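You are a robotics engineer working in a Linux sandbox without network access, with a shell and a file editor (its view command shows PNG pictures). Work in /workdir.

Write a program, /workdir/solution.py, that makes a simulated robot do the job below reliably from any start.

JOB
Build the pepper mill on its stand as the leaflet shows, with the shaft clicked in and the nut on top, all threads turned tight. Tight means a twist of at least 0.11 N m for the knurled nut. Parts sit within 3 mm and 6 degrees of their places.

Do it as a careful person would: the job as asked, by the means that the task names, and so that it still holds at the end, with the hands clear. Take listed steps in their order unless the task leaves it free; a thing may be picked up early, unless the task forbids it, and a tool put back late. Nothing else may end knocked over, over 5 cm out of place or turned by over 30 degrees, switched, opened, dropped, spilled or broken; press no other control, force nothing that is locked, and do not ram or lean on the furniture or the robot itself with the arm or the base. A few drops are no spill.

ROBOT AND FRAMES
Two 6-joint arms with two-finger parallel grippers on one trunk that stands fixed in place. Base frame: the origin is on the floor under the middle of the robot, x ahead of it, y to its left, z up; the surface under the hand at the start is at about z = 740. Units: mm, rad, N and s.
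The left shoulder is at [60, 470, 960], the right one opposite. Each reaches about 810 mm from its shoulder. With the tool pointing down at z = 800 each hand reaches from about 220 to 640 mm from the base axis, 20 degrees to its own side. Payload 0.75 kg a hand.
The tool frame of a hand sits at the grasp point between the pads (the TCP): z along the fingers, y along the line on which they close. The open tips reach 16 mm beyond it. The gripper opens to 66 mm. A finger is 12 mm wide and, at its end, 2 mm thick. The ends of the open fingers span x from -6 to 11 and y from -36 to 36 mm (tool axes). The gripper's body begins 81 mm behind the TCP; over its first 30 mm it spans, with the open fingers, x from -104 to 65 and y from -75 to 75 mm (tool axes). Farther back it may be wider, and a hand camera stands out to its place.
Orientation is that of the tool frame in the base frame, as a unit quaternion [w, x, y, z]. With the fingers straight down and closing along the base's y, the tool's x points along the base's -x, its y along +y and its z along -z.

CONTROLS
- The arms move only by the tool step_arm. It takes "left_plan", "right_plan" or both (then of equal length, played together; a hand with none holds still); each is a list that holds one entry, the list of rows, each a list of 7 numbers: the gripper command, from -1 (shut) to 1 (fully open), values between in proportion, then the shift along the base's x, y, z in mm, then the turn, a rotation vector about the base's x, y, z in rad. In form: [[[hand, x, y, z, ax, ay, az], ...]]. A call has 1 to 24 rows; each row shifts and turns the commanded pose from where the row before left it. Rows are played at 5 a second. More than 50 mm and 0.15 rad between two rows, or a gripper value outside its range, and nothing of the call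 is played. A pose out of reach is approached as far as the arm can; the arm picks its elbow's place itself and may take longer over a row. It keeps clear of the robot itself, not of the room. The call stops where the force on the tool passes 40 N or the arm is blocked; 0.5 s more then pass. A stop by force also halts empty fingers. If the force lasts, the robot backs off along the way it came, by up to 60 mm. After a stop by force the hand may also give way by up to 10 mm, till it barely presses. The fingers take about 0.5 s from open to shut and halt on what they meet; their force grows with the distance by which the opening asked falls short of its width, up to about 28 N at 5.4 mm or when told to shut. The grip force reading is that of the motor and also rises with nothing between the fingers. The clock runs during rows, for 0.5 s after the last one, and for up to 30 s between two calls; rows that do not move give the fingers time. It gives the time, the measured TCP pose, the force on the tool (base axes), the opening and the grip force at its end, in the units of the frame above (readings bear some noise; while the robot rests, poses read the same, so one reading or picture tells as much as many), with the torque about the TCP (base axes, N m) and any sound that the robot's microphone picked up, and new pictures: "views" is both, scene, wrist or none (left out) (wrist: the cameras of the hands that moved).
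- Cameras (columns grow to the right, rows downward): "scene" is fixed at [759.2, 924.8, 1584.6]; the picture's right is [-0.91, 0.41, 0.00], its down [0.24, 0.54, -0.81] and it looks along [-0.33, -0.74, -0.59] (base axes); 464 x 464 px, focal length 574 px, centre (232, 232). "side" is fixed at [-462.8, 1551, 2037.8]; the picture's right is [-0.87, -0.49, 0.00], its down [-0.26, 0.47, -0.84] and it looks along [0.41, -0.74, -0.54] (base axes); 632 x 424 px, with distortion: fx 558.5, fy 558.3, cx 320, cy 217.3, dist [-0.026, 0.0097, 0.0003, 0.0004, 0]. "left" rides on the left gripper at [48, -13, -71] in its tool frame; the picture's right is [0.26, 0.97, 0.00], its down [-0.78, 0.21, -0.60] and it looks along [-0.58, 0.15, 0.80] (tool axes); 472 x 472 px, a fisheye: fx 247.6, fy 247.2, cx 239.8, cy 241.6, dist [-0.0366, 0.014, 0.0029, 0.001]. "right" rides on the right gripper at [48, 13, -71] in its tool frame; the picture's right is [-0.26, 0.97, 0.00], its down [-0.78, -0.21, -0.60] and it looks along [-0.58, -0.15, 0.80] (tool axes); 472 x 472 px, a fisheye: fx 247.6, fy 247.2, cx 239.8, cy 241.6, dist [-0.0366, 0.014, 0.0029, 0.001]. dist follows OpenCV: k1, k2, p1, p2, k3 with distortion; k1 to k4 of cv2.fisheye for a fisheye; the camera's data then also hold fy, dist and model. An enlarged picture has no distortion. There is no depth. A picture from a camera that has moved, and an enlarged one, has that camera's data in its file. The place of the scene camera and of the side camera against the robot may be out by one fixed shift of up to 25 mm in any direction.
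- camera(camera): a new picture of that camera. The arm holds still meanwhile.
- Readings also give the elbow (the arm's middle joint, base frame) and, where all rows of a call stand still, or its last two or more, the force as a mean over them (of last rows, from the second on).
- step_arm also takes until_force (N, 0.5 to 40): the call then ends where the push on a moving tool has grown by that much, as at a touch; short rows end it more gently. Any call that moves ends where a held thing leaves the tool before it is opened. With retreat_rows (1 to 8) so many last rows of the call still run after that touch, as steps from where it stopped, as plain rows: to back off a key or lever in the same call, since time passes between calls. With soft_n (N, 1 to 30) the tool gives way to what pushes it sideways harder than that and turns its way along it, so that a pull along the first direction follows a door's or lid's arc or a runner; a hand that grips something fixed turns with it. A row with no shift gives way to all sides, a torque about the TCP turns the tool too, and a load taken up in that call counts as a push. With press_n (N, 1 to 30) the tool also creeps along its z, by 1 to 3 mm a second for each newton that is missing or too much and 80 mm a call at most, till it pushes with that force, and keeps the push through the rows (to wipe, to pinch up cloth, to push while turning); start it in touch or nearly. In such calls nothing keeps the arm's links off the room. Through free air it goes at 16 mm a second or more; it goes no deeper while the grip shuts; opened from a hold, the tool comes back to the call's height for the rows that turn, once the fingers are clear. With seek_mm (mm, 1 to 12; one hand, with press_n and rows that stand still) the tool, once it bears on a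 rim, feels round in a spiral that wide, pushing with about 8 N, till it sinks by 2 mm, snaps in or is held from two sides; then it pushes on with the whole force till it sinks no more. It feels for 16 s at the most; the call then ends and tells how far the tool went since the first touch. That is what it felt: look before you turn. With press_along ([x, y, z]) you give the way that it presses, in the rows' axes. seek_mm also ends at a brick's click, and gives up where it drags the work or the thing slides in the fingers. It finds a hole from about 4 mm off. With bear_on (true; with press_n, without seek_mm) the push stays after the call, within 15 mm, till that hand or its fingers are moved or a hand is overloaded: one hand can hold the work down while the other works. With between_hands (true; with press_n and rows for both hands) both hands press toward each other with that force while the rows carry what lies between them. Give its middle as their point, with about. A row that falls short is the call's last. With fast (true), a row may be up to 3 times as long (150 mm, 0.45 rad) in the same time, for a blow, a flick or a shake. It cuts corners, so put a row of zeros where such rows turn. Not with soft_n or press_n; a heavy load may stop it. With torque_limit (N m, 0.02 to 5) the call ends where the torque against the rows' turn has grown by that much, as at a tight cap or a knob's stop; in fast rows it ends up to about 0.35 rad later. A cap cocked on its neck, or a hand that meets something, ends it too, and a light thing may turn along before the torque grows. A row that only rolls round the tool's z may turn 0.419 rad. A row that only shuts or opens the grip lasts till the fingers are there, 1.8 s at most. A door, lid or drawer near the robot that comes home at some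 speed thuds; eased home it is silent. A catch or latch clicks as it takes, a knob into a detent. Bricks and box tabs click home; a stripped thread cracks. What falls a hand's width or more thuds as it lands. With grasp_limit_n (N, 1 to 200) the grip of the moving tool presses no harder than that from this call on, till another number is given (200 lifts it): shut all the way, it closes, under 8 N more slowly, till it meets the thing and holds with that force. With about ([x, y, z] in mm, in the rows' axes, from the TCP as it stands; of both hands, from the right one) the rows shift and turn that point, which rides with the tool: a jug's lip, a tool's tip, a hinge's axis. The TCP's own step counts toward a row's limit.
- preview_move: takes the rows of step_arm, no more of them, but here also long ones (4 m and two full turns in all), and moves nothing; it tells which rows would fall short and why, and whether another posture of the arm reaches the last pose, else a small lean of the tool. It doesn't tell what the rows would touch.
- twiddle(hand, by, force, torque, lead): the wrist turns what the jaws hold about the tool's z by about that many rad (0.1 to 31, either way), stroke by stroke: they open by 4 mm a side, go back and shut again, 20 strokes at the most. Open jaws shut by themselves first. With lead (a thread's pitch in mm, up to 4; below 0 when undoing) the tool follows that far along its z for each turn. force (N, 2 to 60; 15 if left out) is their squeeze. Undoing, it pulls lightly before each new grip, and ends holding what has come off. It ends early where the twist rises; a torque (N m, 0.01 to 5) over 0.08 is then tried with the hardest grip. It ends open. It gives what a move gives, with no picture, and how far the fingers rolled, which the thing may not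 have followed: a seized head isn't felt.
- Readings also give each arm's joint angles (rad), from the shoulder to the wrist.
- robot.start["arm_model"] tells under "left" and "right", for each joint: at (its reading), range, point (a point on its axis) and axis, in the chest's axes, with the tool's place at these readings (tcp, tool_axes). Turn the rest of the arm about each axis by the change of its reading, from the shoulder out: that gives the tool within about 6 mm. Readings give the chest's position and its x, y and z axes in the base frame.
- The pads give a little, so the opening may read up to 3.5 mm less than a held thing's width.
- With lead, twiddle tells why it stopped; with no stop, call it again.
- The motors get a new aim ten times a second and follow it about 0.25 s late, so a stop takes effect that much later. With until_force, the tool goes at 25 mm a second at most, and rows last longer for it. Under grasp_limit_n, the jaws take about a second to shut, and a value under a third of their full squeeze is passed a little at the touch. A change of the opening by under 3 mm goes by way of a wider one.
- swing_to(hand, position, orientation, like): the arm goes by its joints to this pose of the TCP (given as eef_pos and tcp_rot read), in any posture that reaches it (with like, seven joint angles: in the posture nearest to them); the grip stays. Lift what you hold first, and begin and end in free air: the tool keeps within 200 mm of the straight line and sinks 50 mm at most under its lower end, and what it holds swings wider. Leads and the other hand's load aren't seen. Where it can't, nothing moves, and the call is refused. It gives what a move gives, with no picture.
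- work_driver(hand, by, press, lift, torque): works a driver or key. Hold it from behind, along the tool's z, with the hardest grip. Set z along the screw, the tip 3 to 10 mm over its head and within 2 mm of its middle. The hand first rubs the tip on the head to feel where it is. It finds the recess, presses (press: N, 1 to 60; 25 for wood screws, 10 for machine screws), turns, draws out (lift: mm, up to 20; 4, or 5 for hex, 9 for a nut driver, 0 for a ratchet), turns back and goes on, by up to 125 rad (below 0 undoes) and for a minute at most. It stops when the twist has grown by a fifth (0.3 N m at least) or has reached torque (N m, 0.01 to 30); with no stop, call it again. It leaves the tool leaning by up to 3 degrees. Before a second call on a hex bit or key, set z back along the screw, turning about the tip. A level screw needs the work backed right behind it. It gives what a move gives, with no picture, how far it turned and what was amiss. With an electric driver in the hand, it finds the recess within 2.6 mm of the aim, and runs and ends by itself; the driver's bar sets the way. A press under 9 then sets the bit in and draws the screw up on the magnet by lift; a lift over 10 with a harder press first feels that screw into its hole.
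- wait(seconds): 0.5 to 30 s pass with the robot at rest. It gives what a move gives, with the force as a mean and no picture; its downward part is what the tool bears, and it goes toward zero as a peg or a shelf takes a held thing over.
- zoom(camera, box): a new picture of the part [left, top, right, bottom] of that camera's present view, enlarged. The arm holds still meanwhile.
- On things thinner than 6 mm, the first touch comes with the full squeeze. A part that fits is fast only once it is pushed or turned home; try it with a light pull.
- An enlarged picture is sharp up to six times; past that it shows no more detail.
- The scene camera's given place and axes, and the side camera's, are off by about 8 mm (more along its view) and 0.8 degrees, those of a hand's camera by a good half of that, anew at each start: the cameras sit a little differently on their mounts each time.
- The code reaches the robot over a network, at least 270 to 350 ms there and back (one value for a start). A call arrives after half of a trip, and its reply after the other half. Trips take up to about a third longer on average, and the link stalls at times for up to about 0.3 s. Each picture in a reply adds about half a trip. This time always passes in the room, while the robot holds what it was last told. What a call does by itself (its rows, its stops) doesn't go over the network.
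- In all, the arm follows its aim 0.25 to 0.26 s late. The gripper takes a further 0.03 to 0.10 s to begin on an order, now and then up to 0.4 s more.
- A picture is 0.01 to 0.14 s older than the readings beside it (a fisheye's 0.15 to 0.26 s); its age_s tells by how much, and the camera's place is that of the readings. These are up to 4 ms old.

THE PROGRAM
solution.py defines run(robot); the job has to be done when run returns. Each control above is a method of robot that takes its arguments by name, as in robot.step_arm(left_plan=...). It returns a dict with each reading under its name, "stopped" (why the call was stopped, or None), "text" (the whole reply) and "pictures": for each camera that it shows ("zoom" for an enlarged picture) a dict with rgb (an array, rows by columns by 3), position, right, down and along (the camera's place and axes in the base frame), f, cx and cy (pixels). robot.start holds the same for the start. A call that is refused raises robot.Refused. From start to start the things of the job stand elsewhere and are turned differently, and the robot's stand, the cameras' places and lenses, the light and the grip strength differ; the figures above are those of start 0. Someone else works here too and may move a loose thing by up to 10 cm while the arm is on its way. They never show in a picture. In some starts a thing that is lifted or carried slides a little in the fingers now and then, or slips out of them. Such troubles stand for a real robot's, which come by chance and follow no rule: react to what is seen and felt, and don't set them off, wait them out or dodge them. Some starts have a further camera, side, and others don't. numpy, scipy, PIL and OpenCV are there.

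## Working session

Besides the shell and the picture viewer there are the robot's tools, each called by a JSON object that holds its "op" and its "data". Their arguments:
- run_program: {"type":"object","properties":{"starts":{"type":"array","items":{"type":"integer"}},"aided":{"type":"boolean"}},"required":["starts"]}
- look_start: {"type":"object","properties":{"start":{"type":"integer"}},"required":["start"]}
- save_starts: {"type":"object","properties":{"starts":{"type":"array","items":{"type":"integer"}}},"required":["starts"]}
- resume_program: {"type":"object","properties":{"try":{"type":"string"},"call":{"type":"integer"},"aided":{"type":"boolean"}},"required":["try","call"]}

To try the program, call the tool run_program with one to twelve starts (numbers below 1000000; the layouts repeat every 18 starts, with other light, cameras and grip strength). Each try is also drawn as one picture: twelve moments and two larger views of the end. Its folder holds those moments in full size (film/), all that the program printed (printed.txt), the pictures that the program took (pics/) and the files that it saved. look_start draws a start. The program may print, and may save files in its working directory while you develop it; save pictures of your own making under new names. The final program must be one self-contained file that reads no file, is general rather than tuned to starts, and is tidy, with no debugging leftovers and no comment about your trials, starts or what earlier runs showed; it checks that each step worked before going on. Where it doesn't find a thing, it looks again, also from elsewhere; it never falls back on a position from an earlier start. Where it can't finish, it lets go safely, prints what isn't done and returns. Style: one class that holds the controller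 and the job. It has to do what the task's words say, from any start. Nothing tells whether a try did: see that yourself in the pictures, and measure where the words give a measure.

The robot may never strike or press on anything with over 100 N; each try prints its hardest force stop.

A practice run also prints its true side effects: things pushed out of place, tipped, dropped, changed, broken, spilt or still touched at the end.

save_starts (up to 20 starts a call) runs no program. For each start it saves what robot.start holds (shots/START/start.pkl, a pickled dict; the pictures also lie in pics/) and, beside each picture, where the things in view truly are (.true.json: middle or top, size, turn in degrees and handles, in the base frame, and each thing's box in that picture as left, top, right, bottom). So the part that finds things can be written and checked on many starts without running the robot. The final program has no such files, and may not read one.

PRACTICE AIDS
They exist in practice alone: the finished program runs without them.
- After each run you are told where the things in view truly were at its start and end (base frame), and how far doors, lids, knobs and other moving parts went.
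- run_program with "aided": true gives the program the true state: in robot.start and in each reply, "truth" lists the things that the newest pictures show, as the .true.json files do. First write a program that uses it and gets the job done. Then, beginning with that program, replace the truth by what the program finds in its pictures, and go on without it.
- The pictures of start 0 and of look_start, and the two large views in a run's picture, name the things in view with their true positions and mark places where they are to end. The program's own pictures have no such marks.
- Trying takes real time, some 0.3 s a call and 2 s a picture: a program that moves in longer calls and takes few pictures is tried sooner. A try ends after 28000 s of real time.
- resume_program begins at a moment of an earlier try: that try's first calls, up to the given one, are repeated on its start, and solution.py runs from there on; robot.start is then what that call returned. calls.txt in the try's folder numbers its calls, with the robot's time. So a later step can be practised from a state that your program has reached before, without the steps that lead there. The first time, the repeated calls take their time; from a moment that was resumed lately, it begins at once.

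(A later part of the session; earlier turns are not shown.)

```bash
cd /workdir; python3 -c "
import json,glob
for s in range(18):
    th={}
    for f in glob.glob(f'shots/{s}/pics/*.true.json'):
        for t in json.load(open(f))['things']: th[t['name']]=t
    print('==',s)
    for n,t in sorted(th.items()): print('  ',n,t['centre'],t['size'],t['yaw'],t['tilt'],t['foot_top_z'],{k:v for k,v in t.items() if k not in ('name','centre','size','yaw','tilt','foot_top_z','box')} or '')
"; python3 -c "
import scipy,cv2,numpy,PIL;print(scipy.__version__,cv2.__version__,numpy.__version__,PIL.__version__)"; python3 -c "import torch"; python3 -c "import sklearn"; python3 -c "import matplotlib"; which gcc cc g++; free -g
```

```text
== 0
   drive plate [493.0, -422.0, 756.0] [26.0, 26.0, 12.0] -123.0 0 [750.0, 762.0] 
   grinding ring [462.0, -639.0, 747.0] [32.0, 32.0, 14.0] -92.0 0 [740.0, 754.0] 
   guide bush [325.0, -235.0, 748.0] [39.0, 39.0, 16.0] 147.0 0 [740.0, 756.0] 
   knurled nut [390.0, -253.0, 749.0] [22.0, 22.0, 18.0] 12.0 0 [740.0, 758.0] 
   mill band [322.0, 145.0, 749.0] [55.0, 55.0, 19.0] 23.0 0 [740.0, 759.0] 
   mill body board [455.0, 160.0, 745.0] [300.0, 180.0, 10.0] -90.0 0 [740.0, 750.0] 
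   mill foot [568.0, 283.0, 766.0] [56.0, 56.0, 41.0] -135.0 13 [737.0, 794.0] 
   mill head [308.0, -79.0, 763.0] [56.0, 56.0, 46.0] -95.0 0 [740.0, 785.0] 
   mill shaft [554.0, -305.0, 850.0] [52.0, 52.0, 220.0] 153.0 0 [740.0, 960.0] 
   mill shoulder [589.0, 14.0, 755.0] [56.0, 56.0, 30.0] 65.0 0 [740.0, 770.0] 
   mill spring [388.0, -18.0, 751.0] [12.0, 12.0, 22.0] 174.0 0 [740.0, 762.0] 
   mill stand [557.0, -150.0, 751.0] [140.0, 110.0, 22.0] -121.0 0 [740.0, 762.0] 
   mill waist [460.0, 26.0, 775.0] [53.0, 53.0, 50.0] -86.0 0 [750.0, 800.0] 
   mill window [353.0, 288.0, 762.0] [54.0, 54.0, 29.0] -141.0 18 [736.0, 787.0] 
   mill works board [448.0, -470.0, 751.0] [300.0, 180.0, 22.0] -83.0 0 [740.0, 762.0] 
== 1
   drive plate [453.0, -285.0, 756.0] [26.0, 26.0, 12.0] 147.0 0 [750.0, 762.0] 
   grinding ring [319.0, -363.0, 755.0] [32.0, 32.0, 14.0] 129.0 39 [735.0, 774.0] 
   guide bush [429.0, -393.0, 758.0] [39.0, 39.0, 16.0] 52.0 0 [750.0, 766.0] 
   knurled nut [266.0, -358.0, 749.0] [22.0, 22.0, 18.0] 170.0 0 [740.0, 758.0] 
   mill band [343.0, -21.0, 749.0] [55.0, 55.0, 19.0] 9.0 0 [740.0, 759.0] 
   mill body board [441.0, 203.0, 745.0] [300.0, 180.0, 10.0] -100.0 0 [740.0, 750.0] 
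   mill foot [367.0, 237.0, 770.0] [56.0, 56.0, 41.0] 122.0 0 [750.0, 791.0] 
   mill head [558.0, 246.0, 768.0] [56.0, 56.0, 46.0] 68.0 16 [737.0, 800.0] 
   mill shaft [310.0, -464.0, 850.0] [52.0, 52.0, 220.0] -5.0 0 [740.0, 960.0] 
   mill shoulder [531.0, 106.0, 761.0] [56.0, 56.0, 30.0] 94.0 16 [738.0, 785.0] 
   mill spring [262.0, -175.0, 751.0] [12.0, 12.0, 22.0] 166.0 0 [740.0, 762.0] 
   mill stand [379.0, -143.0, 751.0] [140.0, 110.0, 22.0] 7.0 0 [740.0, 762.0] 
   mill waist [516.0, -133.0, 765.0] [53.0, 53.0, 50.0] -143.0 0 [740.0, 790.0] 
   mill window [450.0, 366.0, 762.0] [54.0, 54.0, 29.0] -157.0 18 [736.0, 787.0] 
   mill works board [416.0, -424.0, 751.0] [300.0, 180.0, 22.0] -89.0 0 [740.0, 762.0] 
   pepper mill leaflet [741.0, -168.0, 873.0] [420.0, 193.0, 265.0] -71.0 0 [740.0, 1005.0] 
== 2
   drive plate [618.0, -338.0, 746.0] [26.0, 26.0, 12.0] -143.0 0 [740.0, 752.0] 
   grinding ring [357.0, -31.0, 747.0] [32.0, 32.0, 14.0] -59.0 0 [740.0, 754.0] 
   guide bush [398.0, -159.0, 748.0] [39.0, 39.0, 16.0] 144.0 0 [740.0, 756.0] 
   knurled nut [523.0, -227.0, 759.0] [22.0, 22.0, 18.0] 78.0 0 [750.0, 768.0] 
   mill band [375.0, 149.0, 756.0] [55.0, 55.0, 19.0] 112.0 15 [737.0, 775.0] 
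   mill body board [482.0, 263.0, 745.0] [300.0, 180.0, 10.0] -91.0 0 [740.0, 750.0] 
   mill foot [564.0, 73.0, 760.0] [56.0, 56.0, 41.0] 63.0 0 [740.0, 781.0] 
   mill head [467.0, 170.0, 773.0] [56.0, 56.0, 46.0] 2.0 0 [750.0, 795.0] 
   mill shaft [422.0, -556.0, 850.0] [52.0, 52.0, 220.0] -143.0 0 [740.0, 960.0] 
   mill shoulder [318.0, 388.0, 755.0] [56.0, 56.0, 30.0] -139.0 0 [740.0, 770.0] 
   mill spring [529.0, -185.0, 751.0] [12.0, 12.0, 22.0] -77.0 0 [740.0, 762.0] 
   mill stand [520.0, -49.0, 751.0] [140.0, 110.0, 22.0] 11.0 0 [740.0, 762.0] 
   mill waist [323.0, 248.0, 765.0] [53.0, 53.0, 50.0] 57.0 0 [740.0, 790.0] 
   mill window [491.0, 388.0, 764.0] [54.0, 54.0, 29.0] -138.0 0 [750.0, 779.0] 
   mill works board [455.0, -360.0, 751.0] [300.0, 180.0, 22.0] -90.0 0 [740.0, 762.0] 
== 3
   drive plate [296.0, -243.0, 746.0] [26.0, 26.0, 12.0] 43.0 0 [740.0, 752.0] 
   grinding ring [372.0, 19.0, 747.0] [32.0, 32.0, 14.0] -124.0 0 [740.0, 754.0] 
   guide bush [384.0, -407.0, 758.0] [39.0, 39.0, 16.0] 180.0 0 [750.0, 766.0] 
   knurled nut [534.0, -83.0, 749.0] [22.0, 22.0, 18.0] -13.0 0 [740.0, 758.0] 
   mill band [497.0, 549.0, 749.0] [55.0, 55.0, 19.0] -126.0 0 [740.0, 759.0] 
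   mill body board [455.0, 360.0, 745.0] [300.0, 180.0, 10.0] -90.0 0 [740.0, 750.0] 
   mill foot [591.0, 309.0, 760.0] [56.0, 56.0, 41.0] -29.0 0 [740.0, 781.0] 
   mill head [410.0, 252.0, 773.0] [56.0, 56.0, 46.0] -57.0 0 [750.0, 795.0] 
   mill shaft [329.0, -125.0, 850.0] [52.0, 52.0, 220.0] 161.0 0 [740.0, 960.0] 
   mill shoulder [491.0, 173.0, 755.0] [56.0, 56.0, 30.0] 87.0 0 [740.0, 770.0] 
   mill spring [460.0, -447.0, 751.0] [12.0, 12.0, 22.0] -30.0 0 [740.0, 762.0] 
   mill stand [510.0, 46.0, 751.0] [140.0, 110.0, 22.0] 180.0 0 [740.0, 762.0] 
   mill waist [313.0, 132.0, 765.0] [53.0, 53.0, 50.0] 97.0 0 [740.0, 790.0] 
   mill window [308.0, 440.0, 754.0] [54.0, 54.0, 29.0] -76.0 0 [740.0, 769.0] 
   mill works board [448.0, -262.0, 751.0] [300.0, 180.0, 22.0] -89.0 0 [740.0, 762.0] 
== 4
   drive plate [508.0, -103.0, 746.0] [26.0, 26.0, 12.0] -125.0 0 [740.0, 752.0] 
   grinding ring [587.0, -222.0, 747.0] [32.0, 32.0, 14.0] -109.0 0 [740.0, 754.0] 
   guide bush [367.0, -303.0, 758.0] [39.0, 39.0, 16.0] -99.0 0 [750.0, 766.0] 
   knurled nut [469.0, -429.0, 749.0] [22.0, 22.0, 18.0] -143.0 0 [740.0, 758.0] 
   mill band [310.0, 152.0, 749.0] [55.0, 55.0, 19.0] -69.0 0 [740.0, 759.0] 
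   mill body board [455.0, 360.0, 745.0] [300.0, 180.0, 10.0] -90.0 0 [740.0, 750.0] 
   mill foot [530.0, 523.0, 767.0] [56.0, 56.0, 41.0] -79.0 16 [738.0, 796.0] 
   mill head [556.0, 307.0, 770.0] [56.0, 56.0, 46.0] -76.0 22 [736.0, 804.0] 
   mill shaft [586.0, -110.0, 850.0] [52.0, 52.0, 220.0] 75.0 0 [740.0, 960.0] 
   mill shoulder [384.0, 457.0, 765.0] [56.0, 56.0, 30.0] -23.0 0 [750.0, 780.0] 
   mill spring [562.0, -403.0, 751.0] [12.0, 12.0, 22.0] 122.0 0 [740.0, 762.0] 
   mill stand [505.0, 27.0, 751.0] [140.0, 110.0, 22.0] -71.0 0 [740.0, 762.0] 
   mill waist [308.0, 448.0, 765.0] [53.0, 53.0, 50.0] -89.0 0 [740.0, 790.0] 
   mill window [595.0, 434.0, 754.0] [54.0, 54.0, 29.0] 41.0 0 [740.0, 769.0] 
   mill works board [412.0, -265.0, 751.0] [300.0, 180.0, 22.0] -87.0 0 [740.0, 762.0] 
== 5
   drive plate [286.0, -208.0, 746.0] [26.0, 26.0, 12.0] -5.0 0 [740.0, 752.0] 
   grinding ring [503.0, -308.0, 757.0] [32.0, 32.0, 14.0] -70.0 0 [750.0, 764.0] 
   guide bush [315.0, -131.0, 748.0] [39.0, 39.0, 16.0] 53.0 0 [740.0, 756.0] 
   knurled nut [428.0, -162.0, 759.0] [22.0, 22.0, 18.0] 16.0 0 [750.0, 768.0] 
   mill band [529.0, 506.0, 759.0] [55.0, 55.0, 19.0] 17.0 0 [750.0, 769.0] 
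   mill body board [469.0, 360.0, 745.0] [300.0, 180.0, 10.0] -88.0 0 [740.0, 750.0] 
   mill foot [592.0, 325.0, 760.0] [56.0, 56.0, 41.0] 67.0 0 [740.0, 781.0] 
   mill head [320.0, 247.0, 763.0] [56.0, 56.0, 46.0] 48.0 0 [740.0, 785.0] 
   mill shaft [483.0, -544.0, 755.0] [52.0, 52.0, 220.0] -179.0 96 [709.0, 802.0] 
   mill shoulder [323.0, 342.0, 755.0] [56.0, 56.0, 30.0] 61.0 0 [740.0, 770.0] 
   mill spring [414.0, -404.0, 761.0] [12.0, 12.0, 22.0] 177.0 0 [750.0, 772.0] 
   mill stand [552.0, 4.0, 751.0] [140.0, 110.0, 22.0] -12.0 0 [740.0, 762.0] 
   mill waist [332.0, 85.0, 765.0] [53.0, 53.0, 50.0] -47.0 0 [740.0, 790.0] 
   mill window [464.0, 342.0, 764.0] [54.0, 54.0, 29.0] 126.0 0 [750.0, 779.0] 
   mill works board [455.0, -260.0, 751.0] [300.0, 180.0, 22.0] -90.0 0 [740.0, 762.0] 
== 6
   drive plate [485.0, -310.0, 756.0] [26.0, 26.0, 12.0] -86.0 0 [750.0, 762.0] 
   grinding ring [587.0, -392.0, 747.0] [32.0, 32.0, 14.0] -136.0 0 [740.0, 754.0] 
   guide bush [326.0, -505.0, 748.0] [39.0, 39.0, 16.0] 8.0 0 [740.0, 756.0] 
   knurled nut [308.0, -150.0, 749.0] [22.0, 22.0, 18.0] -39.0 0 [740.0, 758.0] 
   mill band [314.0, 369.0, 749.0] [55.0, 55.0, 19.0] 65.0 0 [740.0, 759.0] 
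   mill body board [455.0, 260.0, 745.0] [300.0, 180.0, 10.0] -90.0 0 [740.0, 750.0] 
   mill foot [493.0, 304.0, 770.0] [56.0, 56.0, 41.0] -168.0 0 [750.0, 791.0] 
   mill head [587.0, 308.0, 763.0] [56.0, 56.0, 46.0] -13.0 0 [740.0, 785.0] 
   mill shaft [498.0, -201.0, 860.0] [52.0, 52.0, 220.0] -127.0 0 [750.0, 970.0] 
   mill shoulder [312.0, -3.0, 755.0] [56.0, 56.0, 30.0] 154.0 0 [740.0, 770.0] 
   mill spring [500.0, -539.0, 751.0] [12.0, 12.0, 22.0] -62.0 0 [740.0, 762.0] 
   mill stand [582.0, -17.0, 751.0] [140.0, 110.0, 22.0] -94.0 0 [740.0, 762.0] 
   mill waist [494.0, 394.0, 775.0] [53.0, 53.0, 50.0] 75.0 0 [750.0, 800.0] 
   mill window [330.0, 186.0, 754.0] [54.0, 54.0, 29.0] 160.0 0 [740.0, 769.0] 
   mill works board [459.0, -330.0, 751.0] [300.0, 180.0, 22.0] -90.0 0 [740.0, 762.0] 
== 7
   drive plate [589.0, -265.0, 756.0] [26.0, 26.0, 12.0] -62.0 0 [750.0, 762.0] 
   grinding ring [360.0, -72.0, 747.0] [32.0, 32.0, 14.0] 160.0 0 [740.0, 754.0] 
   guide bush [637.0, -69.0, 748.0] [39.0, 39.0, 16.0] -14.0 0 [740.0, 756.0] 
   knurled nut [628.0, -363.0, 749.0] [22.0, 22.0, 18.0] -22.0 0 [740.0, 758.0] 
   mill band [458.0, 378.0, 759.0] [55.0, 55.0, 19.0] 91.0 0 [750.0, 769.0] 
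   mill body board [505.0, 410.0, 745.0] [300.0, 180.0, 10.0] -90.0 0 [740.0, 750.0] 
   mill foot [441.0, 593.0, 760.0] [56.0, 56.0, 41.0] -37.0 0 [740.0, 781.0] 
   mill head [636.0, 115.0, 763.0] [56.0, 56.0, 46.0] 85.0 0 [740.0, 785.0] 
   mill shaft [271.0, -139.0, 735.0] [52.0, 52.0, 220.0] -83.0 108 [674.0, 795.0] 
   mill shoulder [535.0, 324.0, 765.0] [56.0, 56.0, 30.0] 1.0 0 [750.0, 780.0] 
   mill spring [647.0, -283.0, 751.0] [12.0, 12.0, 22.0] -111.0 0 [740.0, 762.0] 
   mill stand [448.0, 75.0, 751.0] [140.0, 110.0, 22.0] 26.0 0 [740.0, 762.0] 
   mill waist [557.0, 240.0, 771.0] [53.0, 53.0, 50.0] -79.0 14 [739.0, 803.0] 
   mill window [633.0, 549.0, 754.0] [54.0, 54.0, 29.0] 42.0 0 [740.0, 769.0] 
   mill works board [505.0, -210.0, 751.0] [300.0, 180.0, 22.0] -90.0 0 [740.0, 762.0] 
== 8
   drive plate [424.0, -374.0, 756.0] [26.0, 26.0, 12.0] 31.0 0 [750.0, 762.0] 
   grinding ring [559.0, -496.0, 747.0] [32.0, 32.0, 14.0] -131.0 0 [740.0, 754.0] 
   guide bush [460.0, -263.0, 754.0] [39.0, 39.0, 16.0] 49.0 31 [733.0, 775.0] 
   knurled nut [539.0, -329.0, 749.0] [22.0, 22.0, 18.0] -152.0 180 [740.0, 758.0] 
   mill band [535.0, -12.0, 749.0] [55.0, 55.0, 19.0] -142.0 0 [740.0, 759.0] 
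   mill body board [427.0, 202.0, 745.0] [300.0, 180.0, 10.0] -85.0 0 [740.0, 750.0] 
   mill foot [523.0, 293.0, 767.0] [56.0, 56.0, 41.0] 135.0 17 [736.0, 798.0] 
   mill head [505.0, 173.0, 773.0] [56.0, 56.0, 46.0] 82.0 0 [750.0, 795.0] 
   mill shaft [387.0, -558.0, 860.0] [52.0, 52.0, 220.0] -6.0 0 [750.0, 970.0] 
   mill shoulder [427.0, 297.0, 765.0] [56.0, 56.0, 30.0] -157.0 0 [750.0, 780.0] 
   mill spring [265.0, -334.0, 751.0] [12.0, 12.0, 22.0] -111.0 0 [740.0, 762.0] 
   mill stand [359.0, -121.0, 751.0] [140.0, 110.0, 22.0] -158.0 0 [740.0, 762.0] 
   mill waist [273.0, 89.0, 765.0] [53.0, 53.0, 50.0] 103.0 0 [740.0, 790.0] 
   mill window [342.0, 281.0, 764.0] [54.0, 54.0, 29.0] -177.0 0 [750.0, 779.0] 
   mill works board [434.0, -431.0, 751.0] [300.0, 180.0, 22.0] -77.0 0 [740.0, 762.0] 
   pepper mill leaflet [714.0, -51.0, 873.0] [420.0, 193.0, 265.0] -89.0 0 [740.0, 1005.0] 
== 9
   drive plate [465.0, -201.0, 756.0] [26.0, 26.0, 12.0] 174.0 0 [750.0, 762.0] 
   grinding ring [317.0, -310.0, 747.0] [32.0, 32.0, 14.0] 126.0 0 [740.0, 754.0] 
   guide bush [563.0, -151.0, 748.0] [39.0, 39.0, 16.0] -64.0 0 [740.0, 756.0] 
   knurled nut [392.0, 30.0, 749.0] [22.0, 22.0, 18.0] -152.0 0 [740.0, 758.0] 
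   mill band [306.0, 141.0, 749.0] [55.0, 55.0, 19.0] 5.0 0 [740.0, 759.0] 
   mill body board [455.0, 260.0, 745.0] [300.0, 180.0, 10.0] -90.0 0 [740.0, 750.0] 
   mill foot [501.0, 439.0, 760.0] [56.0, 56.0, 41.0] -165.0 0 [740.0, 781.0] 
   mill head [593.0, 56.0, 763.0] [56.0, 56.0, 46.0] -134.0 0 [740.0, 785.0] 
   mill shaft [587.0, -365.0, 850.0] [52.0, 52.0, 220.0] -128.0 0 [740.0, 960.0] 
   mill shoulder [589.0, 299.0, 755.0] [56.0, 56.0, 30.0] 78.0 0 [740.0, 770.0] 
   mill spring [427.0, -538.0, 751.0] [12.0, 12.0, 22.0] 179.0 0 [740.0, 762.0] 
   mill stand [356.0, -65.0, 751.0] [140.0, 110.0, 22.0] -178.0 0 [740.0, 762.0] 
   mill waist [389.0, 98.0, 772.0] [53.0, 53.0, 50.0] 144.0 19 [736.0, 808.0] 
   mill window [594.0, 165.0, 754.0] [54.0, 54.0, 29.0] 160.0 0 [740.0, 769.0] 
   mill works board [430.0, -347.0, 751.0] [300.0, 180.0, 22.0] -92.0 0 [740.0, 762.0] 
== 10
   drive plate [320.0, -383.0, 746.0] [26.0, 26.0, 12.0] 29.0 0 [740.0, 752.0] 
   grinding ring [484.0, -244.0, 757.0] [32.0, 32.0, 14.0] 149.0 0 [750.0, 764.0] 
   guide bush [579.0, -209.0, 748.0] [39.0, 39.0, 16.0] 13.0 0 [740.0, 756.0] 
   knurled nut [402.0, 151.0, 749.0] [22.0, 22.0, 18.0] -26.0 0 [740.0, 758.0] 
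   mill band [470.0, 497.0, 759.0] [55.0, 55.0, 19.0] 80.0 0 [750.0, 769.0] 
   mill body board [456.0, 356.0, 745.0] [300.0, 180.0, 10.0] -90.0 0 [740.0, 750.0] 
   mill foot [559.0, 448.0, 767.0] [56.0, 56.0, 41.0] 78.0 17 [738.0, 797.0] 
   mill head [341.0, 396.0, 767.0] [56.0, 56.0, 46.0] -101.0 13 [738.0, 797.0] 
   mill shaft [327.0, -205.0, 850.0] [52.0, 52.0, 220.0] 63.0 0 [740.0, 960.0] 
   mill shoulder [382.0, 551.0, 755.0] [56.0, 56.0, 30.0] 64.0 0 [740.0, 770.0] 
   mill spring [326.0, -331.0, 751.0] [12.0, 12.0, 22.0] 6.0 0 [740.0, 762.0] 
   mill stand [363.0, 36.0, 751.0] [140.0, 110.0, 22.0] -90.0 0 [740.0, 762.0] 
   mill waist [521.0, -29.0, 765.0] [53.0, 53.0, 50.0] 56.0 0 [740.0, 790.0] 
   mill window [320.0, 303.0, 754.0] [54.0, 54.0, 29.0] -168.0 0 [740.0, 769.0] 
   mill works board [447.0, -238.0, 751.0] [300.0, 180.0, 22.0] -90.0 0 [740.0, 762.0] 
== 11
   drive plate [487.0, -256.0, 756.0] [26.0, 26.0, 12.0] -88.0 0 [750.0, 762.0] 
   grinding ring [562.0, -156.0, 747.0] [32.0, 32.0, 14.0] -62.0 0 [740.0, 754.0] 
   guide bush [454.0, -489.0, 748.0] [39.0, 39.0, 16.0] 155.0 0 [740.0, 756.0] 
   knurled nut [405.0, -287.0, 759.0] [22.0, 22.0, 18.0] 124.0 0 [750.0, 768.0] 
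   mill band [602.0, 300.0, 755.0] [55.0, 55.0, 19.0] 17.0 13 [738.0, 771.0] 
   mill body board [489.0, 308.0, 745.0] [300.0, 180.0, 10.0] -88.0 0 [740.0, 750.0] 
   mill foot [396.0, 491.0, 760.0] [56.0, 56.0, 41.0] -63.0 0 [740.0, 781.0] 
   mill head [319.0, 374.0, 763.0] [56.0, 56.0, 46.0] 2.0 0 [740.0, 785.0] 
   mill shaft [479.0, -140.0, 850.0] [52.0, 52.0, 220.0] -162.0 0 [740.0, 960.0] 
   mill shoulder [319.0, 215.0, 755.0] [56.0, 56.0, 30.0] -112.0 0 [740.0, 770.0] 
   mill spring [570.0, -394.0, 746.0] [12.0, 12.0, 22.0] 98.0 90 [740.0, 752.0] 
   mill stand [439.0, 19.0, 751.0] [140.0, 110.0, 22.0] 119.0 0 [740.0, 762.0] 
   mill waist [594.0, -58.0, 765.0] [53.0, 53.0, 50.0] -131.0 0 [740.0, 790.0] 
   mill window [597.0, 408.0, 760.0] [54.0, 54.0, 29.0] 95.0 13 [739.0, 781.0] 
   mill works board [464.0, -316.0, 751.0] [300.0, 180.0, 22.0] -87.0 0 [740.0, 762.0] 
== 12
   drive plate [300.0, -297.0, 746.0] [26.0, 26.0, 12.0] -130.0 0 [740.0, 752.0] 
   grinding ring [350.0, -31.0, 747.0] [32.0, 32.0, 14.0] 67.0 0 [740.0, 754.0] 
   guide bush [494.0, -284.0, 758.0] [39.0, 39.0, 16.0] 142.0 0 [750.0, 766.0] 
   knurled nut [362.0, -253.0, 759.0] [22.0, 22.0, 18.0] -65.0 0 [750.0, 768.0] 
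   mill band [432.0, 392.0, 759.0] [55.0, 55.0, 19.0] -169.0 0 [750.0, 769.0] 
   mill body board [455.0, 410.0, 745.0] [300.0, 180.0, 10.0] -90.0 0 [740.0, 750.0] 
   mill foot [591.0, 226.0, 760.0] [56.0, 56.0, 41.0] -38.0 0 [740.0, 781.0] 
   mill head [320.0, 442.0, 763.0] [56.0, 56.0, 46.0] -107.0 0 [740.0, 785.0] 
   mill shaft [556.0, -404.0, 850.0] [52.0, 52.0, 220.0] -47.0 0 [740.0, 960.0] 
   mill shoulder [465.0, 251.0, 763.0] [56.0, 56.0, 30.0] -13.0 20 [737.0, 788.0] 
   mill spring [435.0, -22.0, 751.0] [12.0, 12.0, 22.0] 81.0 0 [740.0, 762.0] 
   mill stand [553.0, 77.0, 751.0] [140.0, 110.0, 22.0] 88.0 0 [740.0, 762.0] 
   mill waist [344.0, 110.0, 765.0] [53.0, 53.0, 50.0] 25.0 0 [740.0, 790.0] 
   mill window [585.0, 392.0, 754.0] [54.0, 54.0, 29.0] -32.0 0 [740.0, 769.0] 
   mill works board [450.0, -246.0, 751.0] [300.0, 180.0, 22.0] -87.0 0 [740.0, 762.0] 
== 13
   drive plate [341.0, -235.0, 746.0] [26.0, 26.0, 12.0] 147.0 0 [740.0, 752.0] 
   grinding ring [390.0, -404.0, 757.0] [32.0, 32.0, 14.0] 61.0 0 [750.0, 764.0] 
   guide bush [325.0, -539.0, 748.0] [39.0, 39.0, 16.0] 75.0 0 [740.0, 756.0] 
   knurled nut [587.0, -378.0, 749.0] [22.0, 22.0, 18.0] 161.0 180 [740.0, 758.0] 
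   mill band [316.0, -3.0, 749.0] [55.0, 55.0, 19.0] -58.0 0 [740.0, 759.0] 
   mill body board [494.0, 202.0, 745.0] [300.0, 180.0, 10.0] -100.0 0 [740.0, 750.0] 
   mill foot [365.0, 232.0, 760.0] [56.0, 56.0, 41.0] -149.0 0 [740.0, 781.0] 
   mill head [469.0, 225.0, 773.0] [56.0, 56.0, 46.0] -170.0 0 [750.0, 795.0] 
   mill shaft [592.0, -531.0, 850.0] [52.0, 52.0, 220.0] -102.0 0 [740.0, 960.0] 
   mill shoulder [352.0, -156.0, 755.0] [56.0, 56.0, 30.0] -10.0 0 [740.0, 770.0] 
   mill spring [317.0, -354.0, 751.0] [12.0, 12.0, 22.0] 63.0 0 [740.0, 762.0] 
   mill stand [581.0, -103.0, 751.0] [140.0, 110.0, 22.0] 107.0 0 [740.0, 762.0] 
   mill waist [596.0, 297.0, 775.0] [53.0, 53.0, 50.0] 147.0 0 [750.0, 800.0] 
   mill window [594.0, 178.0, 761.0] [54.0, 54.0, 29.0] 27.0 17 [736.0, 786.0] 
   mill works board [455.0, -460.0, 751.0] [300.0, 180.0, 22.0] -90.0 0 [740.0, 762.0] 
== 14
   drive plate [459.0, -398.0, 756.0] [26.0, 26.0, 12.0] 175.0 0 [750.0, 762.0] 
   grinding ring [407.0, -401.0, 757.0] [32.0, 32.0, 14.0] 148.0 0 [750.0, 764.0] 
   guide bush [544.0, -157.0, 755.0] [39.0, 39.0, 16.0] 39.0 31 [734.0, 775.0] 
   knurled nut [432.0, -131.0, 759.0] [22.0, 22.0, 18.0] 10.0 0 [750.0, 768.0] 
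   mill band [314.0, 267.0, 749.0] [55.0, 55.0, 19.0] -47.0 0 [740.0, 759.0] 
   mill body board [455.0, 360.0, 745.0] [300.0, 180.0, 10.0] -90.0 0 [740.0, 750.0] 
   mill foot [496.0, 362.0, 770.0] [56.0, 56.0, 41.0] -15.0 0 [750.0, 791.0] 
   mill head [439.0, 278.0, 773.0] [56.0, 56.0, 46.0] 169.0 0 [750.0, 795.0] 
   mill shaft [313.0, -209.0, 850.0] [52.0, 52.0, 220.0] 0.0 0 [740.0, 960.0] 
   mill shoulder [586.0, 270.0, 755.0] [56.0, 56.0, 30.0] -159.0 0 [740.0, 770.0] 
   mill spring [585.0, -379.0, 751.0] [12.0, 12.0, 22.0] 4.0 0 [740.0, 762.0] 
   mill stand [371.0, 41.0, 751.0] [140.0, 110.0, 22.0] -157.0 0 [740.0, 762.0] 
   mill waist [437.0, 165.0, 765.0] [53.0, 53.0, 50.0] -174.0 0 [740.0, 790.0] 
   mill window [587.0, 442.0, 754.0] [54.0, 54.0, 29.0] -155.0 0 [740.0, 769.0] 
   mill works board [446.0, -253.0, 751.0] [300.0, 180.0, 22.0] -90.0 0 [740.0, 762.0] 
== 15
   drive plate [350.0, -195.0, 756.0] [26.0, 26.0, 12.0] -138.0 0 [750.0, 762.0] 
   grinding ring [304.0, -453.0, 757.0] [32.0, 32.0, 14.0] -11.0 0 [750.0, 764.0] 
   guide bush [288.0, -211.0, 748.0] [39.0, 39.0, 16.0] 22.0 0 [740.0, 756.0] 
   knurled nut [399.0, -216.0, 759.0] [22.0, 22.0, 18.0] -114.0 0 [750.0, 768.0] 
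   mill band [343.0, 329.0, 755.0] [55.0, 55.0, 19.0] -36.0 13 [737.0, 773.0] 
   mill body board [455.0, 310.0, 745.0] [300.0, 180.0, 10.0] -90.0 0 [740.0, 750.0] 
   mill foot [567.0, 421.0, 766.0] [56.0, 56.0, 41.0] -132.0 13 [737.0, 795.0] 
   mill head [310.0, 206.0, 763.0] [56.0, 56.0, 46.0] -107.0 0 [740.0, 785.0] 
   mill shaft [426.0, -321.0, 860.0] [52.0, 52.0, 220.0] -172.0 0 [750.0, 970.0] 
   mill shoulder [325.0, -84.0, 755.0] [56.0, 56.0, 30.0] -162.0 0 [740.0, 770.0] 
   mill spring [405.0, -112.0, 751.0] [12.0, 12.0, 22.0] -118.0 0 [740.0, 762.0] 
   mill stand [464.0, 58.0, 751.0] [140.0, 110.0, 22.0] -101.0 0 [740.0, 762.0] 
   mill waist [573.0, 221.0, 765.0] [53.0, 53.0, 50.0] 24.0 0 [740.0, 790.0] 
   mill window [471.0, 498.0, 754.0] [54.0, 54.0, 29.0] 90.0 0 [740.0, 769.0] 
== 16
   drive plate [513.0, -296.0, 753.0] [26.0, 26.0, 12.0] -134.0 42 [736.0, 770.0] 
   grinding ring [327.0, -141.0, 747.0] [32.0, 32.0, 14.0] 155.0 0 [740.0, 754.0] 
   guide bush [572.0, -522.0, 748.0] [39.0, 39.0, 16.0] 6.0 0 [740.0, 756.0] 
   knurled nut [439.0, -242.0, 759.0] [22.0, 22.0, 18.0] 24.0 0 [750.0, 768.0] 
   mill band [597.0, 61.0, 749.0] [55.0, 55.0, 19.0] -145.0 0 [740.0, 759.0] 
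   mill body board [455.0, 260.0, 745.0] [300.0, 180.0, 10.0] -90.0 0 [740.0, 750.0] 
   mill foot [580.0, 216.0, 760.0] [56.0, 56.0, 41.0] 16.0 0 [740.0, 781.0] 
   mill head [324.0, 233.0, 763.0] [56.0, 56.0, 46.0] -109.0 0 [740.0, 785.0] 
   mill shaft [316.0, -482.0, 860.0] [52.0, 52.0, 220.0] -160.0 0 [750.0, 970.0] 
   mill shoulder [444.0, 251.0, 765.0] [56.0, 56.0, 30.0] 67.0 0 [750.0, 780.0] 
   mill spring [401.0, -143.0, 751.0] [12.0, 12.0, 22.0] -105.0 0 [740.0, 762.0] 
   mill stand [368.0, 14.0, 751.0] [140.0, 110.0, 22.0] 3.0 0 [740.0, 762.0] 
   mill waist [593.0, -75.0, 765.0] [53.0, 53.0, 50.0] 115.0 0 [740.0, 790.0] 
   mill window [488.0, 400.0, 764.0] [54.0, 54.0, 29.0] 28.0 0 [750.0, 779.0] 
   mill works board [396.0, -374.0, 751.0] [300.0, 180.0, 22.0] -103.0 0 [740.0, 762.0] 
== 17
   drive plate [576.0, -214.0, 746.0] [26.0, 26.0, 12.0] 32.0 0 [740.0, 752.0] 
   grinding ring [567.0, -453.0, 747.0] [32.0, 32.0, 14.0] -109.0 0 [740.0, 754.0] 
   guide bush [324.0, -414.0, 748.0] [39.0, 39.0, 16.0] 35.0 0 [740.0, 756.0] 
   knurled nut [460.0, 108.0, 749.0] [22.0, 22.0, 18.0] -9.0 0 [740.0, 758.0] 
   mill band [314.0, 13.0, 749.0] [55.0, 55.0, 19.0] 2.0 0 [740.0, 759.0] 
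   mill body board [447.0, 306.0, 745.0] [300.0, 180.0, 10.0] -91.0 0 [740.0, 750.0] 
   mill foot [390.0, 506.0, 760.0] [56.0, 56.0, 41.0] -98.0 0 [740.0, 781.0] 
   mill head [522.0, 269.0, 773.0] [56.0, 56.0, 46.0] 147.0 0 [750.0, 795.0] 
   mill shaft [334.0, -148.0, 850.0] [52.0, 52.0, 220.0] -78.0 0 [740.0, 960.0] 
   mill shoulder [392.0, 235.0, 765.0] [56.0, 56.0, 30.0] -26.0 0 [750.0, 780.0] 
   mill spring [519.0, -267.0, 761.0] [12.0, 12.0, 22.0] 32.0 0 [750.0, 772.0] 
   mill stand [471.0, 14.0, 751.0] [140.0, 110.0, 22.0] 176.0 0 [740.0, 762.0] 
   mill waist [540.0, 140.0, 770.0] [53.0, 53.0, 50.0] 157.0 13 [738.0, 803.0] 
   mill window [330.0, 341.0, 754.0] [54.0, 54.0, 29.0] -15.0 0 [740.0, 769.0] 
   mill works board [455.0, -310.0, 751.0] [300.0, 180.0, 22.0] -90.0 0 [740.0, 762.0] 
1.16.1 4.12.0 2.3.5 12.3.0
               total        used        free      shared  buff/cache   available
Mem:               3           0           3           0           0           3
Swap:              0           0           0Traceback (most recent call last):
  File "<string>", line 1, in <module>
    import torch
ModuleNotFoundError: No module named 'torch'
Traceback (most recent call last):
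  File "<string>", line 1, in <module>
    import sklearn
ModuleNotFoundError: No module named 'sklearn'
Traceback (most recent call last):
  File "<string>", line 1, in <module>
    import matplotlib
ModuleNotFoundError: No module named 'matplotlib'
which: no gcc in (/usr/local/sbin:/usr/local/bin:/usr/sbin:/usr/bin:/sbin:/bin)
which: no cc in (/usr/local/sbin:/usr/local/bin:/usr/sbin:/usr/bin:/sbin:/bin)
which: no g++ in (/usr/local/sbin:/usr/local/bin:/usr/sbin:/usr/bin:/sbin:/bin)
```

```bash
cd /workdir; mkdir -p v; python3 -c "
from PIL import Image
for k in range(3):
    im=Image.new('RGB',(464*3,464*2))
    for i in range(6):
        im.paste(Image.open(f'shots/{k*6+i}/pics/000_scene.png'),((i%3)*464,(i//3)*464))
    im.save(f'v/sc{k}.png')
"
```

```text
(no output)
```

View /workdir/v/sc0.png

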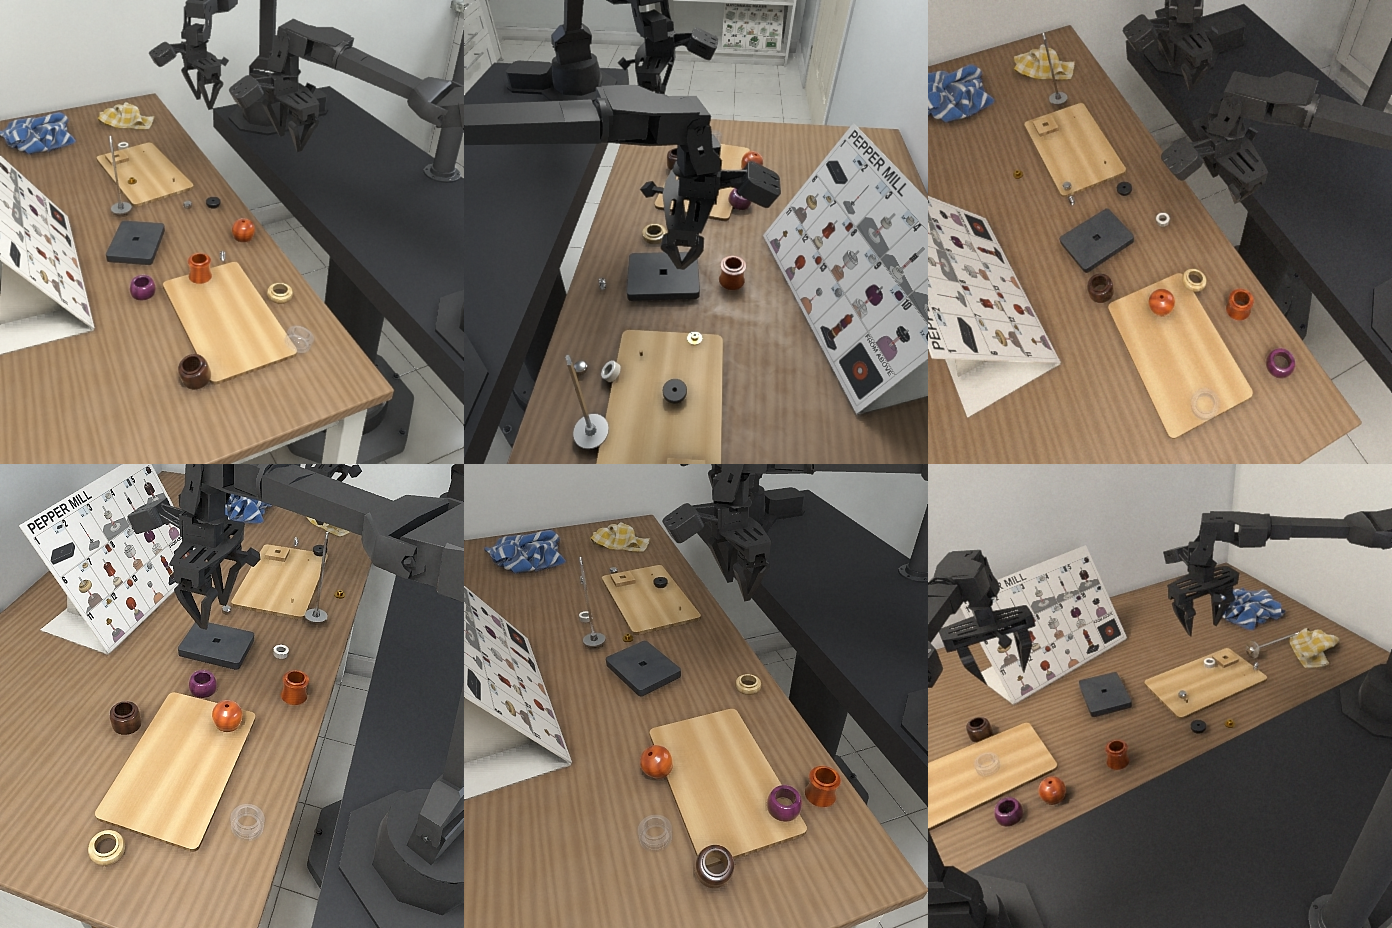

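View /workdir/v/sc1.png

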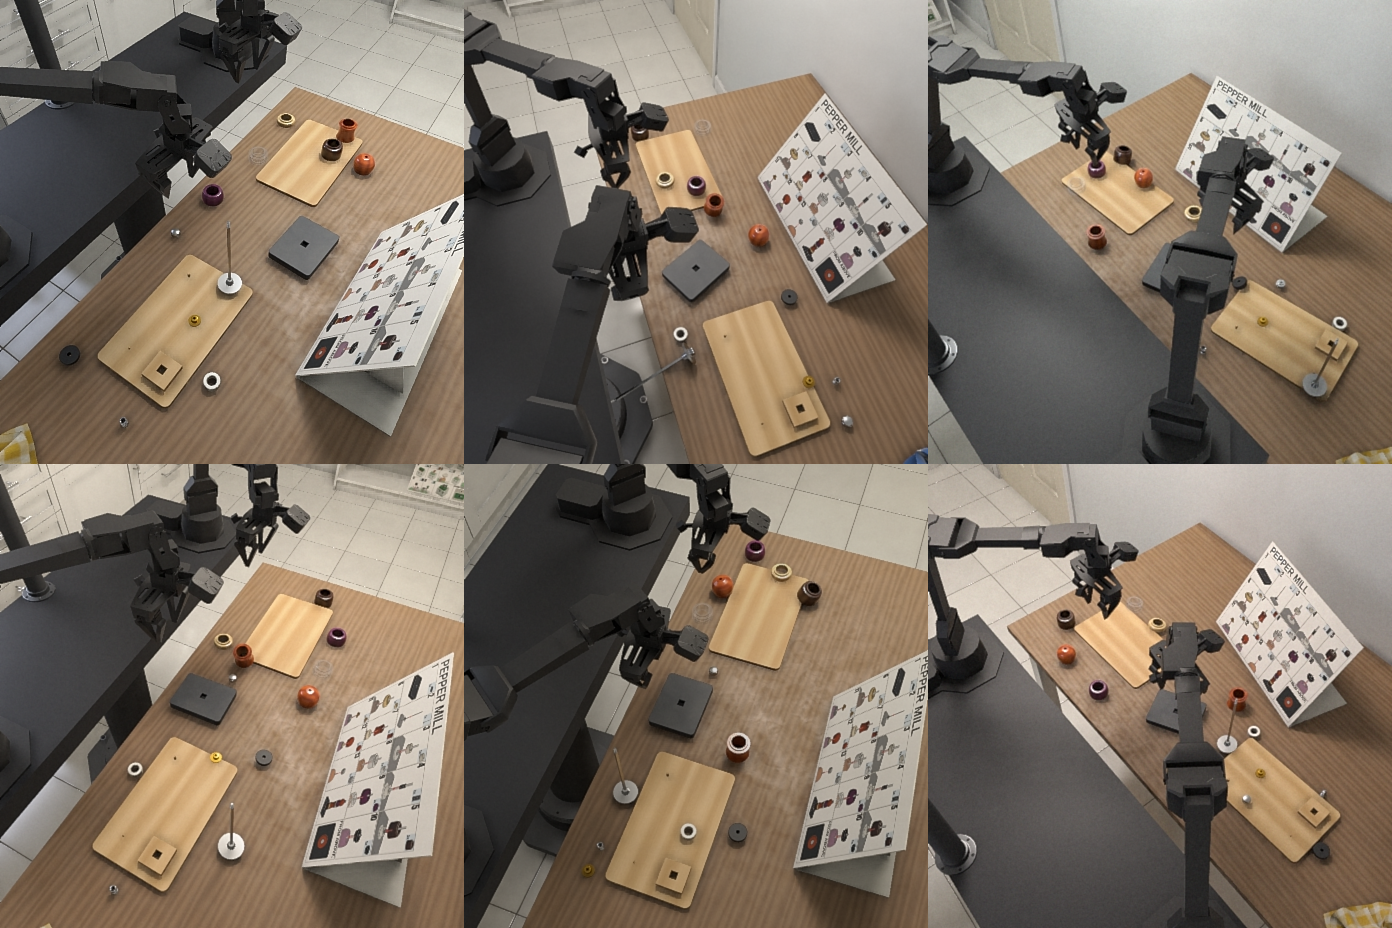

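View /workdir/v/sc2.png

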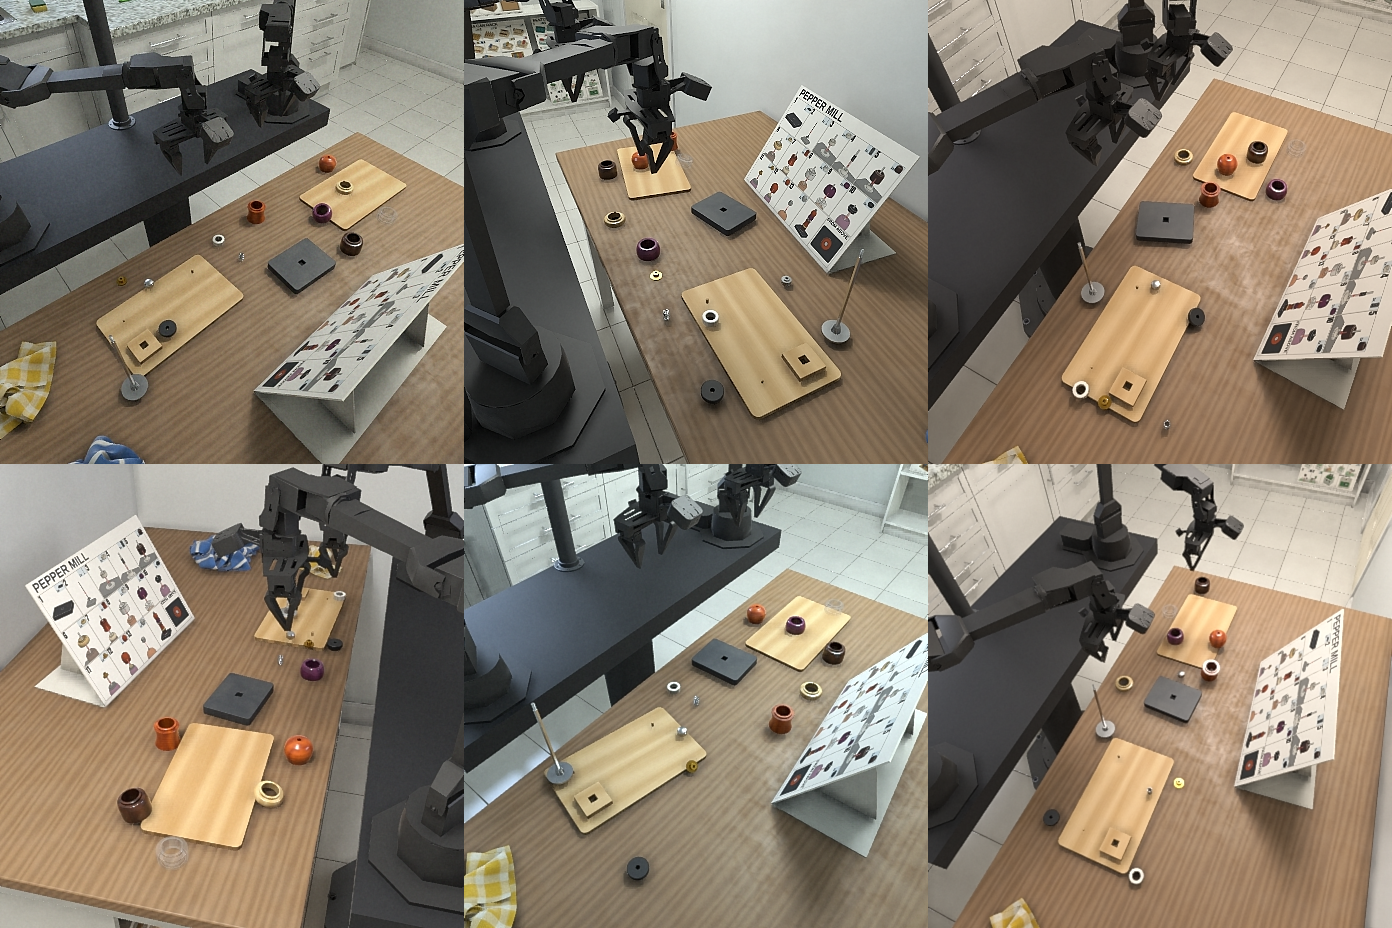

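```bash
cd /workdir; cat > solution.py <<'EOF'
import numpy as np, os, sys, time
from PIL import Image
def run(robot):
    print(os.getcwd(), os.listdir('.'), sys.version, dir(robot))
    print(robot.start.keys())
    print(robot.start.get('truth'))
    r=robot.zoom(camera='scene', box=[275,80,460,275])
    print({k:v for k,v in r.items() if k!='pictures'})
    print({k:{a:(b if a!='rgb' else b.shape) for a,b in v.items()} for k,v in r['pictures'].items()})
    for b in ([300,85,380,165],[350,110,430,190],[380,130,460,210],[275,130,355,210],[320,160,400,240],[340,195,420,275]):
        r=robot.zoom(camera='scene', box=b)
    r=robot.zoom(camera='right', box=[150,150,330,330])
    print({k:{a:(b if a!='rgb' else b.shape) for a,b in v.items()} for k,v in r['pictures'].items()})
    r=robot.camera(camera='right')
    print({k:v for k,v in r.items() if k!='pictures'})
    r=robot.preview_move(right_plan=[[[1,100,0,0,0,0,0],[1,300,0,0,0,0,0]]])
    print(r)
    r=robot.step_arm(right_plan=[[[1,10,0,0,0,0,0],[1,10,0,0,0,0,0]]])
    print(r)
EOF
```

```text
(no output)
```

{"op": "run_program", "data": {"starts": [13], "aided": true}}

```text
start 13: the program ran to its end; ended at 6 s after 11 calls; force stops 0; side effects: none; picture: runs/002_start13/film.png
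truly, at the start (base frame, mm): mill stand middle [581.0, -103.0, 751.0], turned 107.0 degrees; grinding ring middle [390.0, -404.0, 757.0], turned 61.0 degrees; mill spring middle [317.0, -354.0, 751.0], turned 63.0 degrees; mill foot middle [365.0, 232.0, 760.0], turned -149.0 degrees; mill band middle [316.0, -3.0, 749.0], turned -58.0 degrees; mill waist middle [596.0, 297.0, 775.0], turned 147.0 degrees; mill window middle [594.0, 178.0, 761.0], turned 27.0 degrees; mill shoulder middle [352.0, -156.0, 755.0], turned -10.0 degrees; guide bush middle [325.0, -539.0, 748.0], turned 75.0 degrees; drive plate middle [341.0, -235.0, 746.0], turned 147.0 degrees; mill head middle [469.0, 225.0, 773.0], turned -170.0 degrees; mill shaft middle [592.0, -531.0, 850.0], turned -102.0 degrees; knurled nut middle [587.0, -378.0, 749.0], turned 161.0 degrees; mill works board middle [455.0, -460.0, 751.0], turned -90.0 degrees; mill body board middle [494.0, 202.0, 745.0], turned -100.0 degrees
truly, at the end (base frame, mm): mill stand middle [581.0, -103.0, 751.0], turned 107.0 degrees; grinding ring middle [390.0, -404.0, 757.0], turned 61.0 degrees; mill spring middle [317.0, -354.0, 751.0], turned 63.0 degrees; mill foot middle [365.0, 232.0, 760.0], turned -149.0 degrees; mill band middle [316.0, -3.0, 749.0], turned -58.0 degrees; mill waist middle [596.0, 297.0, 775.0], turned 147.0 degrees; mill window middle [594.0, 178.0, 761.0], turned 27.0 degrees; mill shoulder middle [352.0, -156.0, 755.0], turned -10.0 degrees; guide bush middle [325.0, -539.0, 748.0], turned 75.0 degrees; drive plate middle [341.0, -235.0, 746.0], turned 147.0 degrees; mill head middle [469.0, 225.0, 773.0], turned -170.0 degrees; mill shaft middle [592.0, -531.0, 850.0], turned -102.0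 degrees; knurled nut middle [587.0, -378.0, 749.0], turned 161.0 degrees; mill works board middle [455.0, -460.0, 751.0], turned -90.0 degrees; mill body board middle [494.0, 202.0, 745.0], turned -100.0 degrees
3], 'right_opening': 65.9, 'right_grip_force': 0.0, 'right_joint angles': [0.675, 0.138, 0.0, 1.499, -0.002, 1.506, 0.672], 'right_elbow': [137.9, -407.0, 1249.1], "right joints allow a turn about the tool's z of": [2.269, -3.665], 'chest position': [0.2, -0.1, 959.9], 'chest axes': [[1.0, 0.0, 0.0], [0.0, 1.0, 0.0], [0.0, 0.0, 1.0]], 'truth': [{'name': 'mill stand', 'centre': [581.0, -103.0, 751.0], 'size': [140.0, 110.0, 22.0], 'yaw': 107.0, 'tilt': 0, 'foot_top_z': [740.0, 762.0]}, {'name': 'grinding ring', 'centre': [390.0, -404.0, 757.0], 'size': [32.0, 32.0, 14.0], 'yaw': 61.0, 'tilt': 0, 'foot_top_z': [750.0, 764.0]}, {'name': 'mill spring', 'centre': [317.0, -354.0, 751.0], 'size': [12.0, 12.0, 22.0], 'yaw': 63.0, 'tilt': 0, 'foot_top_z': [740.0, 762.0]}, {'name': 'mill foot', 'centre': [365.0, 232.0, 760.0], 'size': [56.0, 56.0, 41.0], 'yaw': -149.0, 'tilt': 0, 'foot_top_z': [740.0, 781.0]}, {'name': 'mill band', 'centre': [316.0, -3.0, 749.0], 'size': [55.0, 55.0, 19.0], 'yaw': -58.0, 'tilt': 0, 'foot_top_z': [740.0, 759.0]}, {'name': 'mill waist', 'centre': [596.0, 297.0, 775.0], 'size': [53.0, 53.0, 50.0], 'yaw': 147.0, 'tilt': 0, 'foot_top_z': [750.0, 800.0]}, {'name': 'mill window', 'centre': [594.0, 178.0, 761.0], 'size': [54.0, 54.0, 29.0], 'yaw': 27.0, 'tilt': 17, 'foot_top_z': [736.0, 786.0]}, {'name': 'mill shoulder', 'centre': [352.0, -156.0, 755.0], 'size': [56.0, 56.0, 30.0], 'yaw': -10.0, 'tilt': 0, 'foot_top_z': [740.0, 770.0]}, {'name': 'guide bush', 'centre': [325.0, -539.0, 748.0], 'size': [39.0, 39.0, 16.0], 'yaw': 75.0, 'tilt': 0, 'foot_top_z':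 [740.0, 756.0]}, {'name': 'drive plate', 'centre': [341.0, -235.0, 746.0], 'size': [26.0, 26.0, 12.0], 'yaw': 147.0, 'tilt': 0, 'foot_top_z': [740.0, 752.0]}, {'name': 'mill head', 'centre': [469.0, 225.0, 773.0], 'size': [56.0, 56.0, 46.0], 'yaw': -170.0, 'tilt': 0, 'foot_top_z': [750.0, 795.0]}, {'name': 'mill shaft', 'centre': [592.0, -531.0, 850.0], 'size': [52.0, 52.0, 220.0], 'yaw': -102.0, 'tilt': 0, 'foot_top_z': [740.0, 960.0]}, {'name': 'knurled nut', 'centre': [587.0, -378.0, 749.0], 'size': [22.0, 22.0, 18.0], 'yaw': 161.0, 'tilt': 180, 'foot_top_z': [740.0, 758.0]}, {'name': 'mill works board', 'centre': [455.0, -460.0, 751.0], 'size': [300.0, 180.0, 22.0], 'yaw': -90.0, 'tilt': 0, 'foot_top_z': [740.0, 762.0]}, {'name': 'mill body board', 'centre': [494.0, 202.0, 745.0], 'size': [300.0, 180.0, 10.0], 'yaw': -100.0, 'tilt': 0, 'foot_top_z': [740.0, 750.0]}], 'pictures': {}}
```

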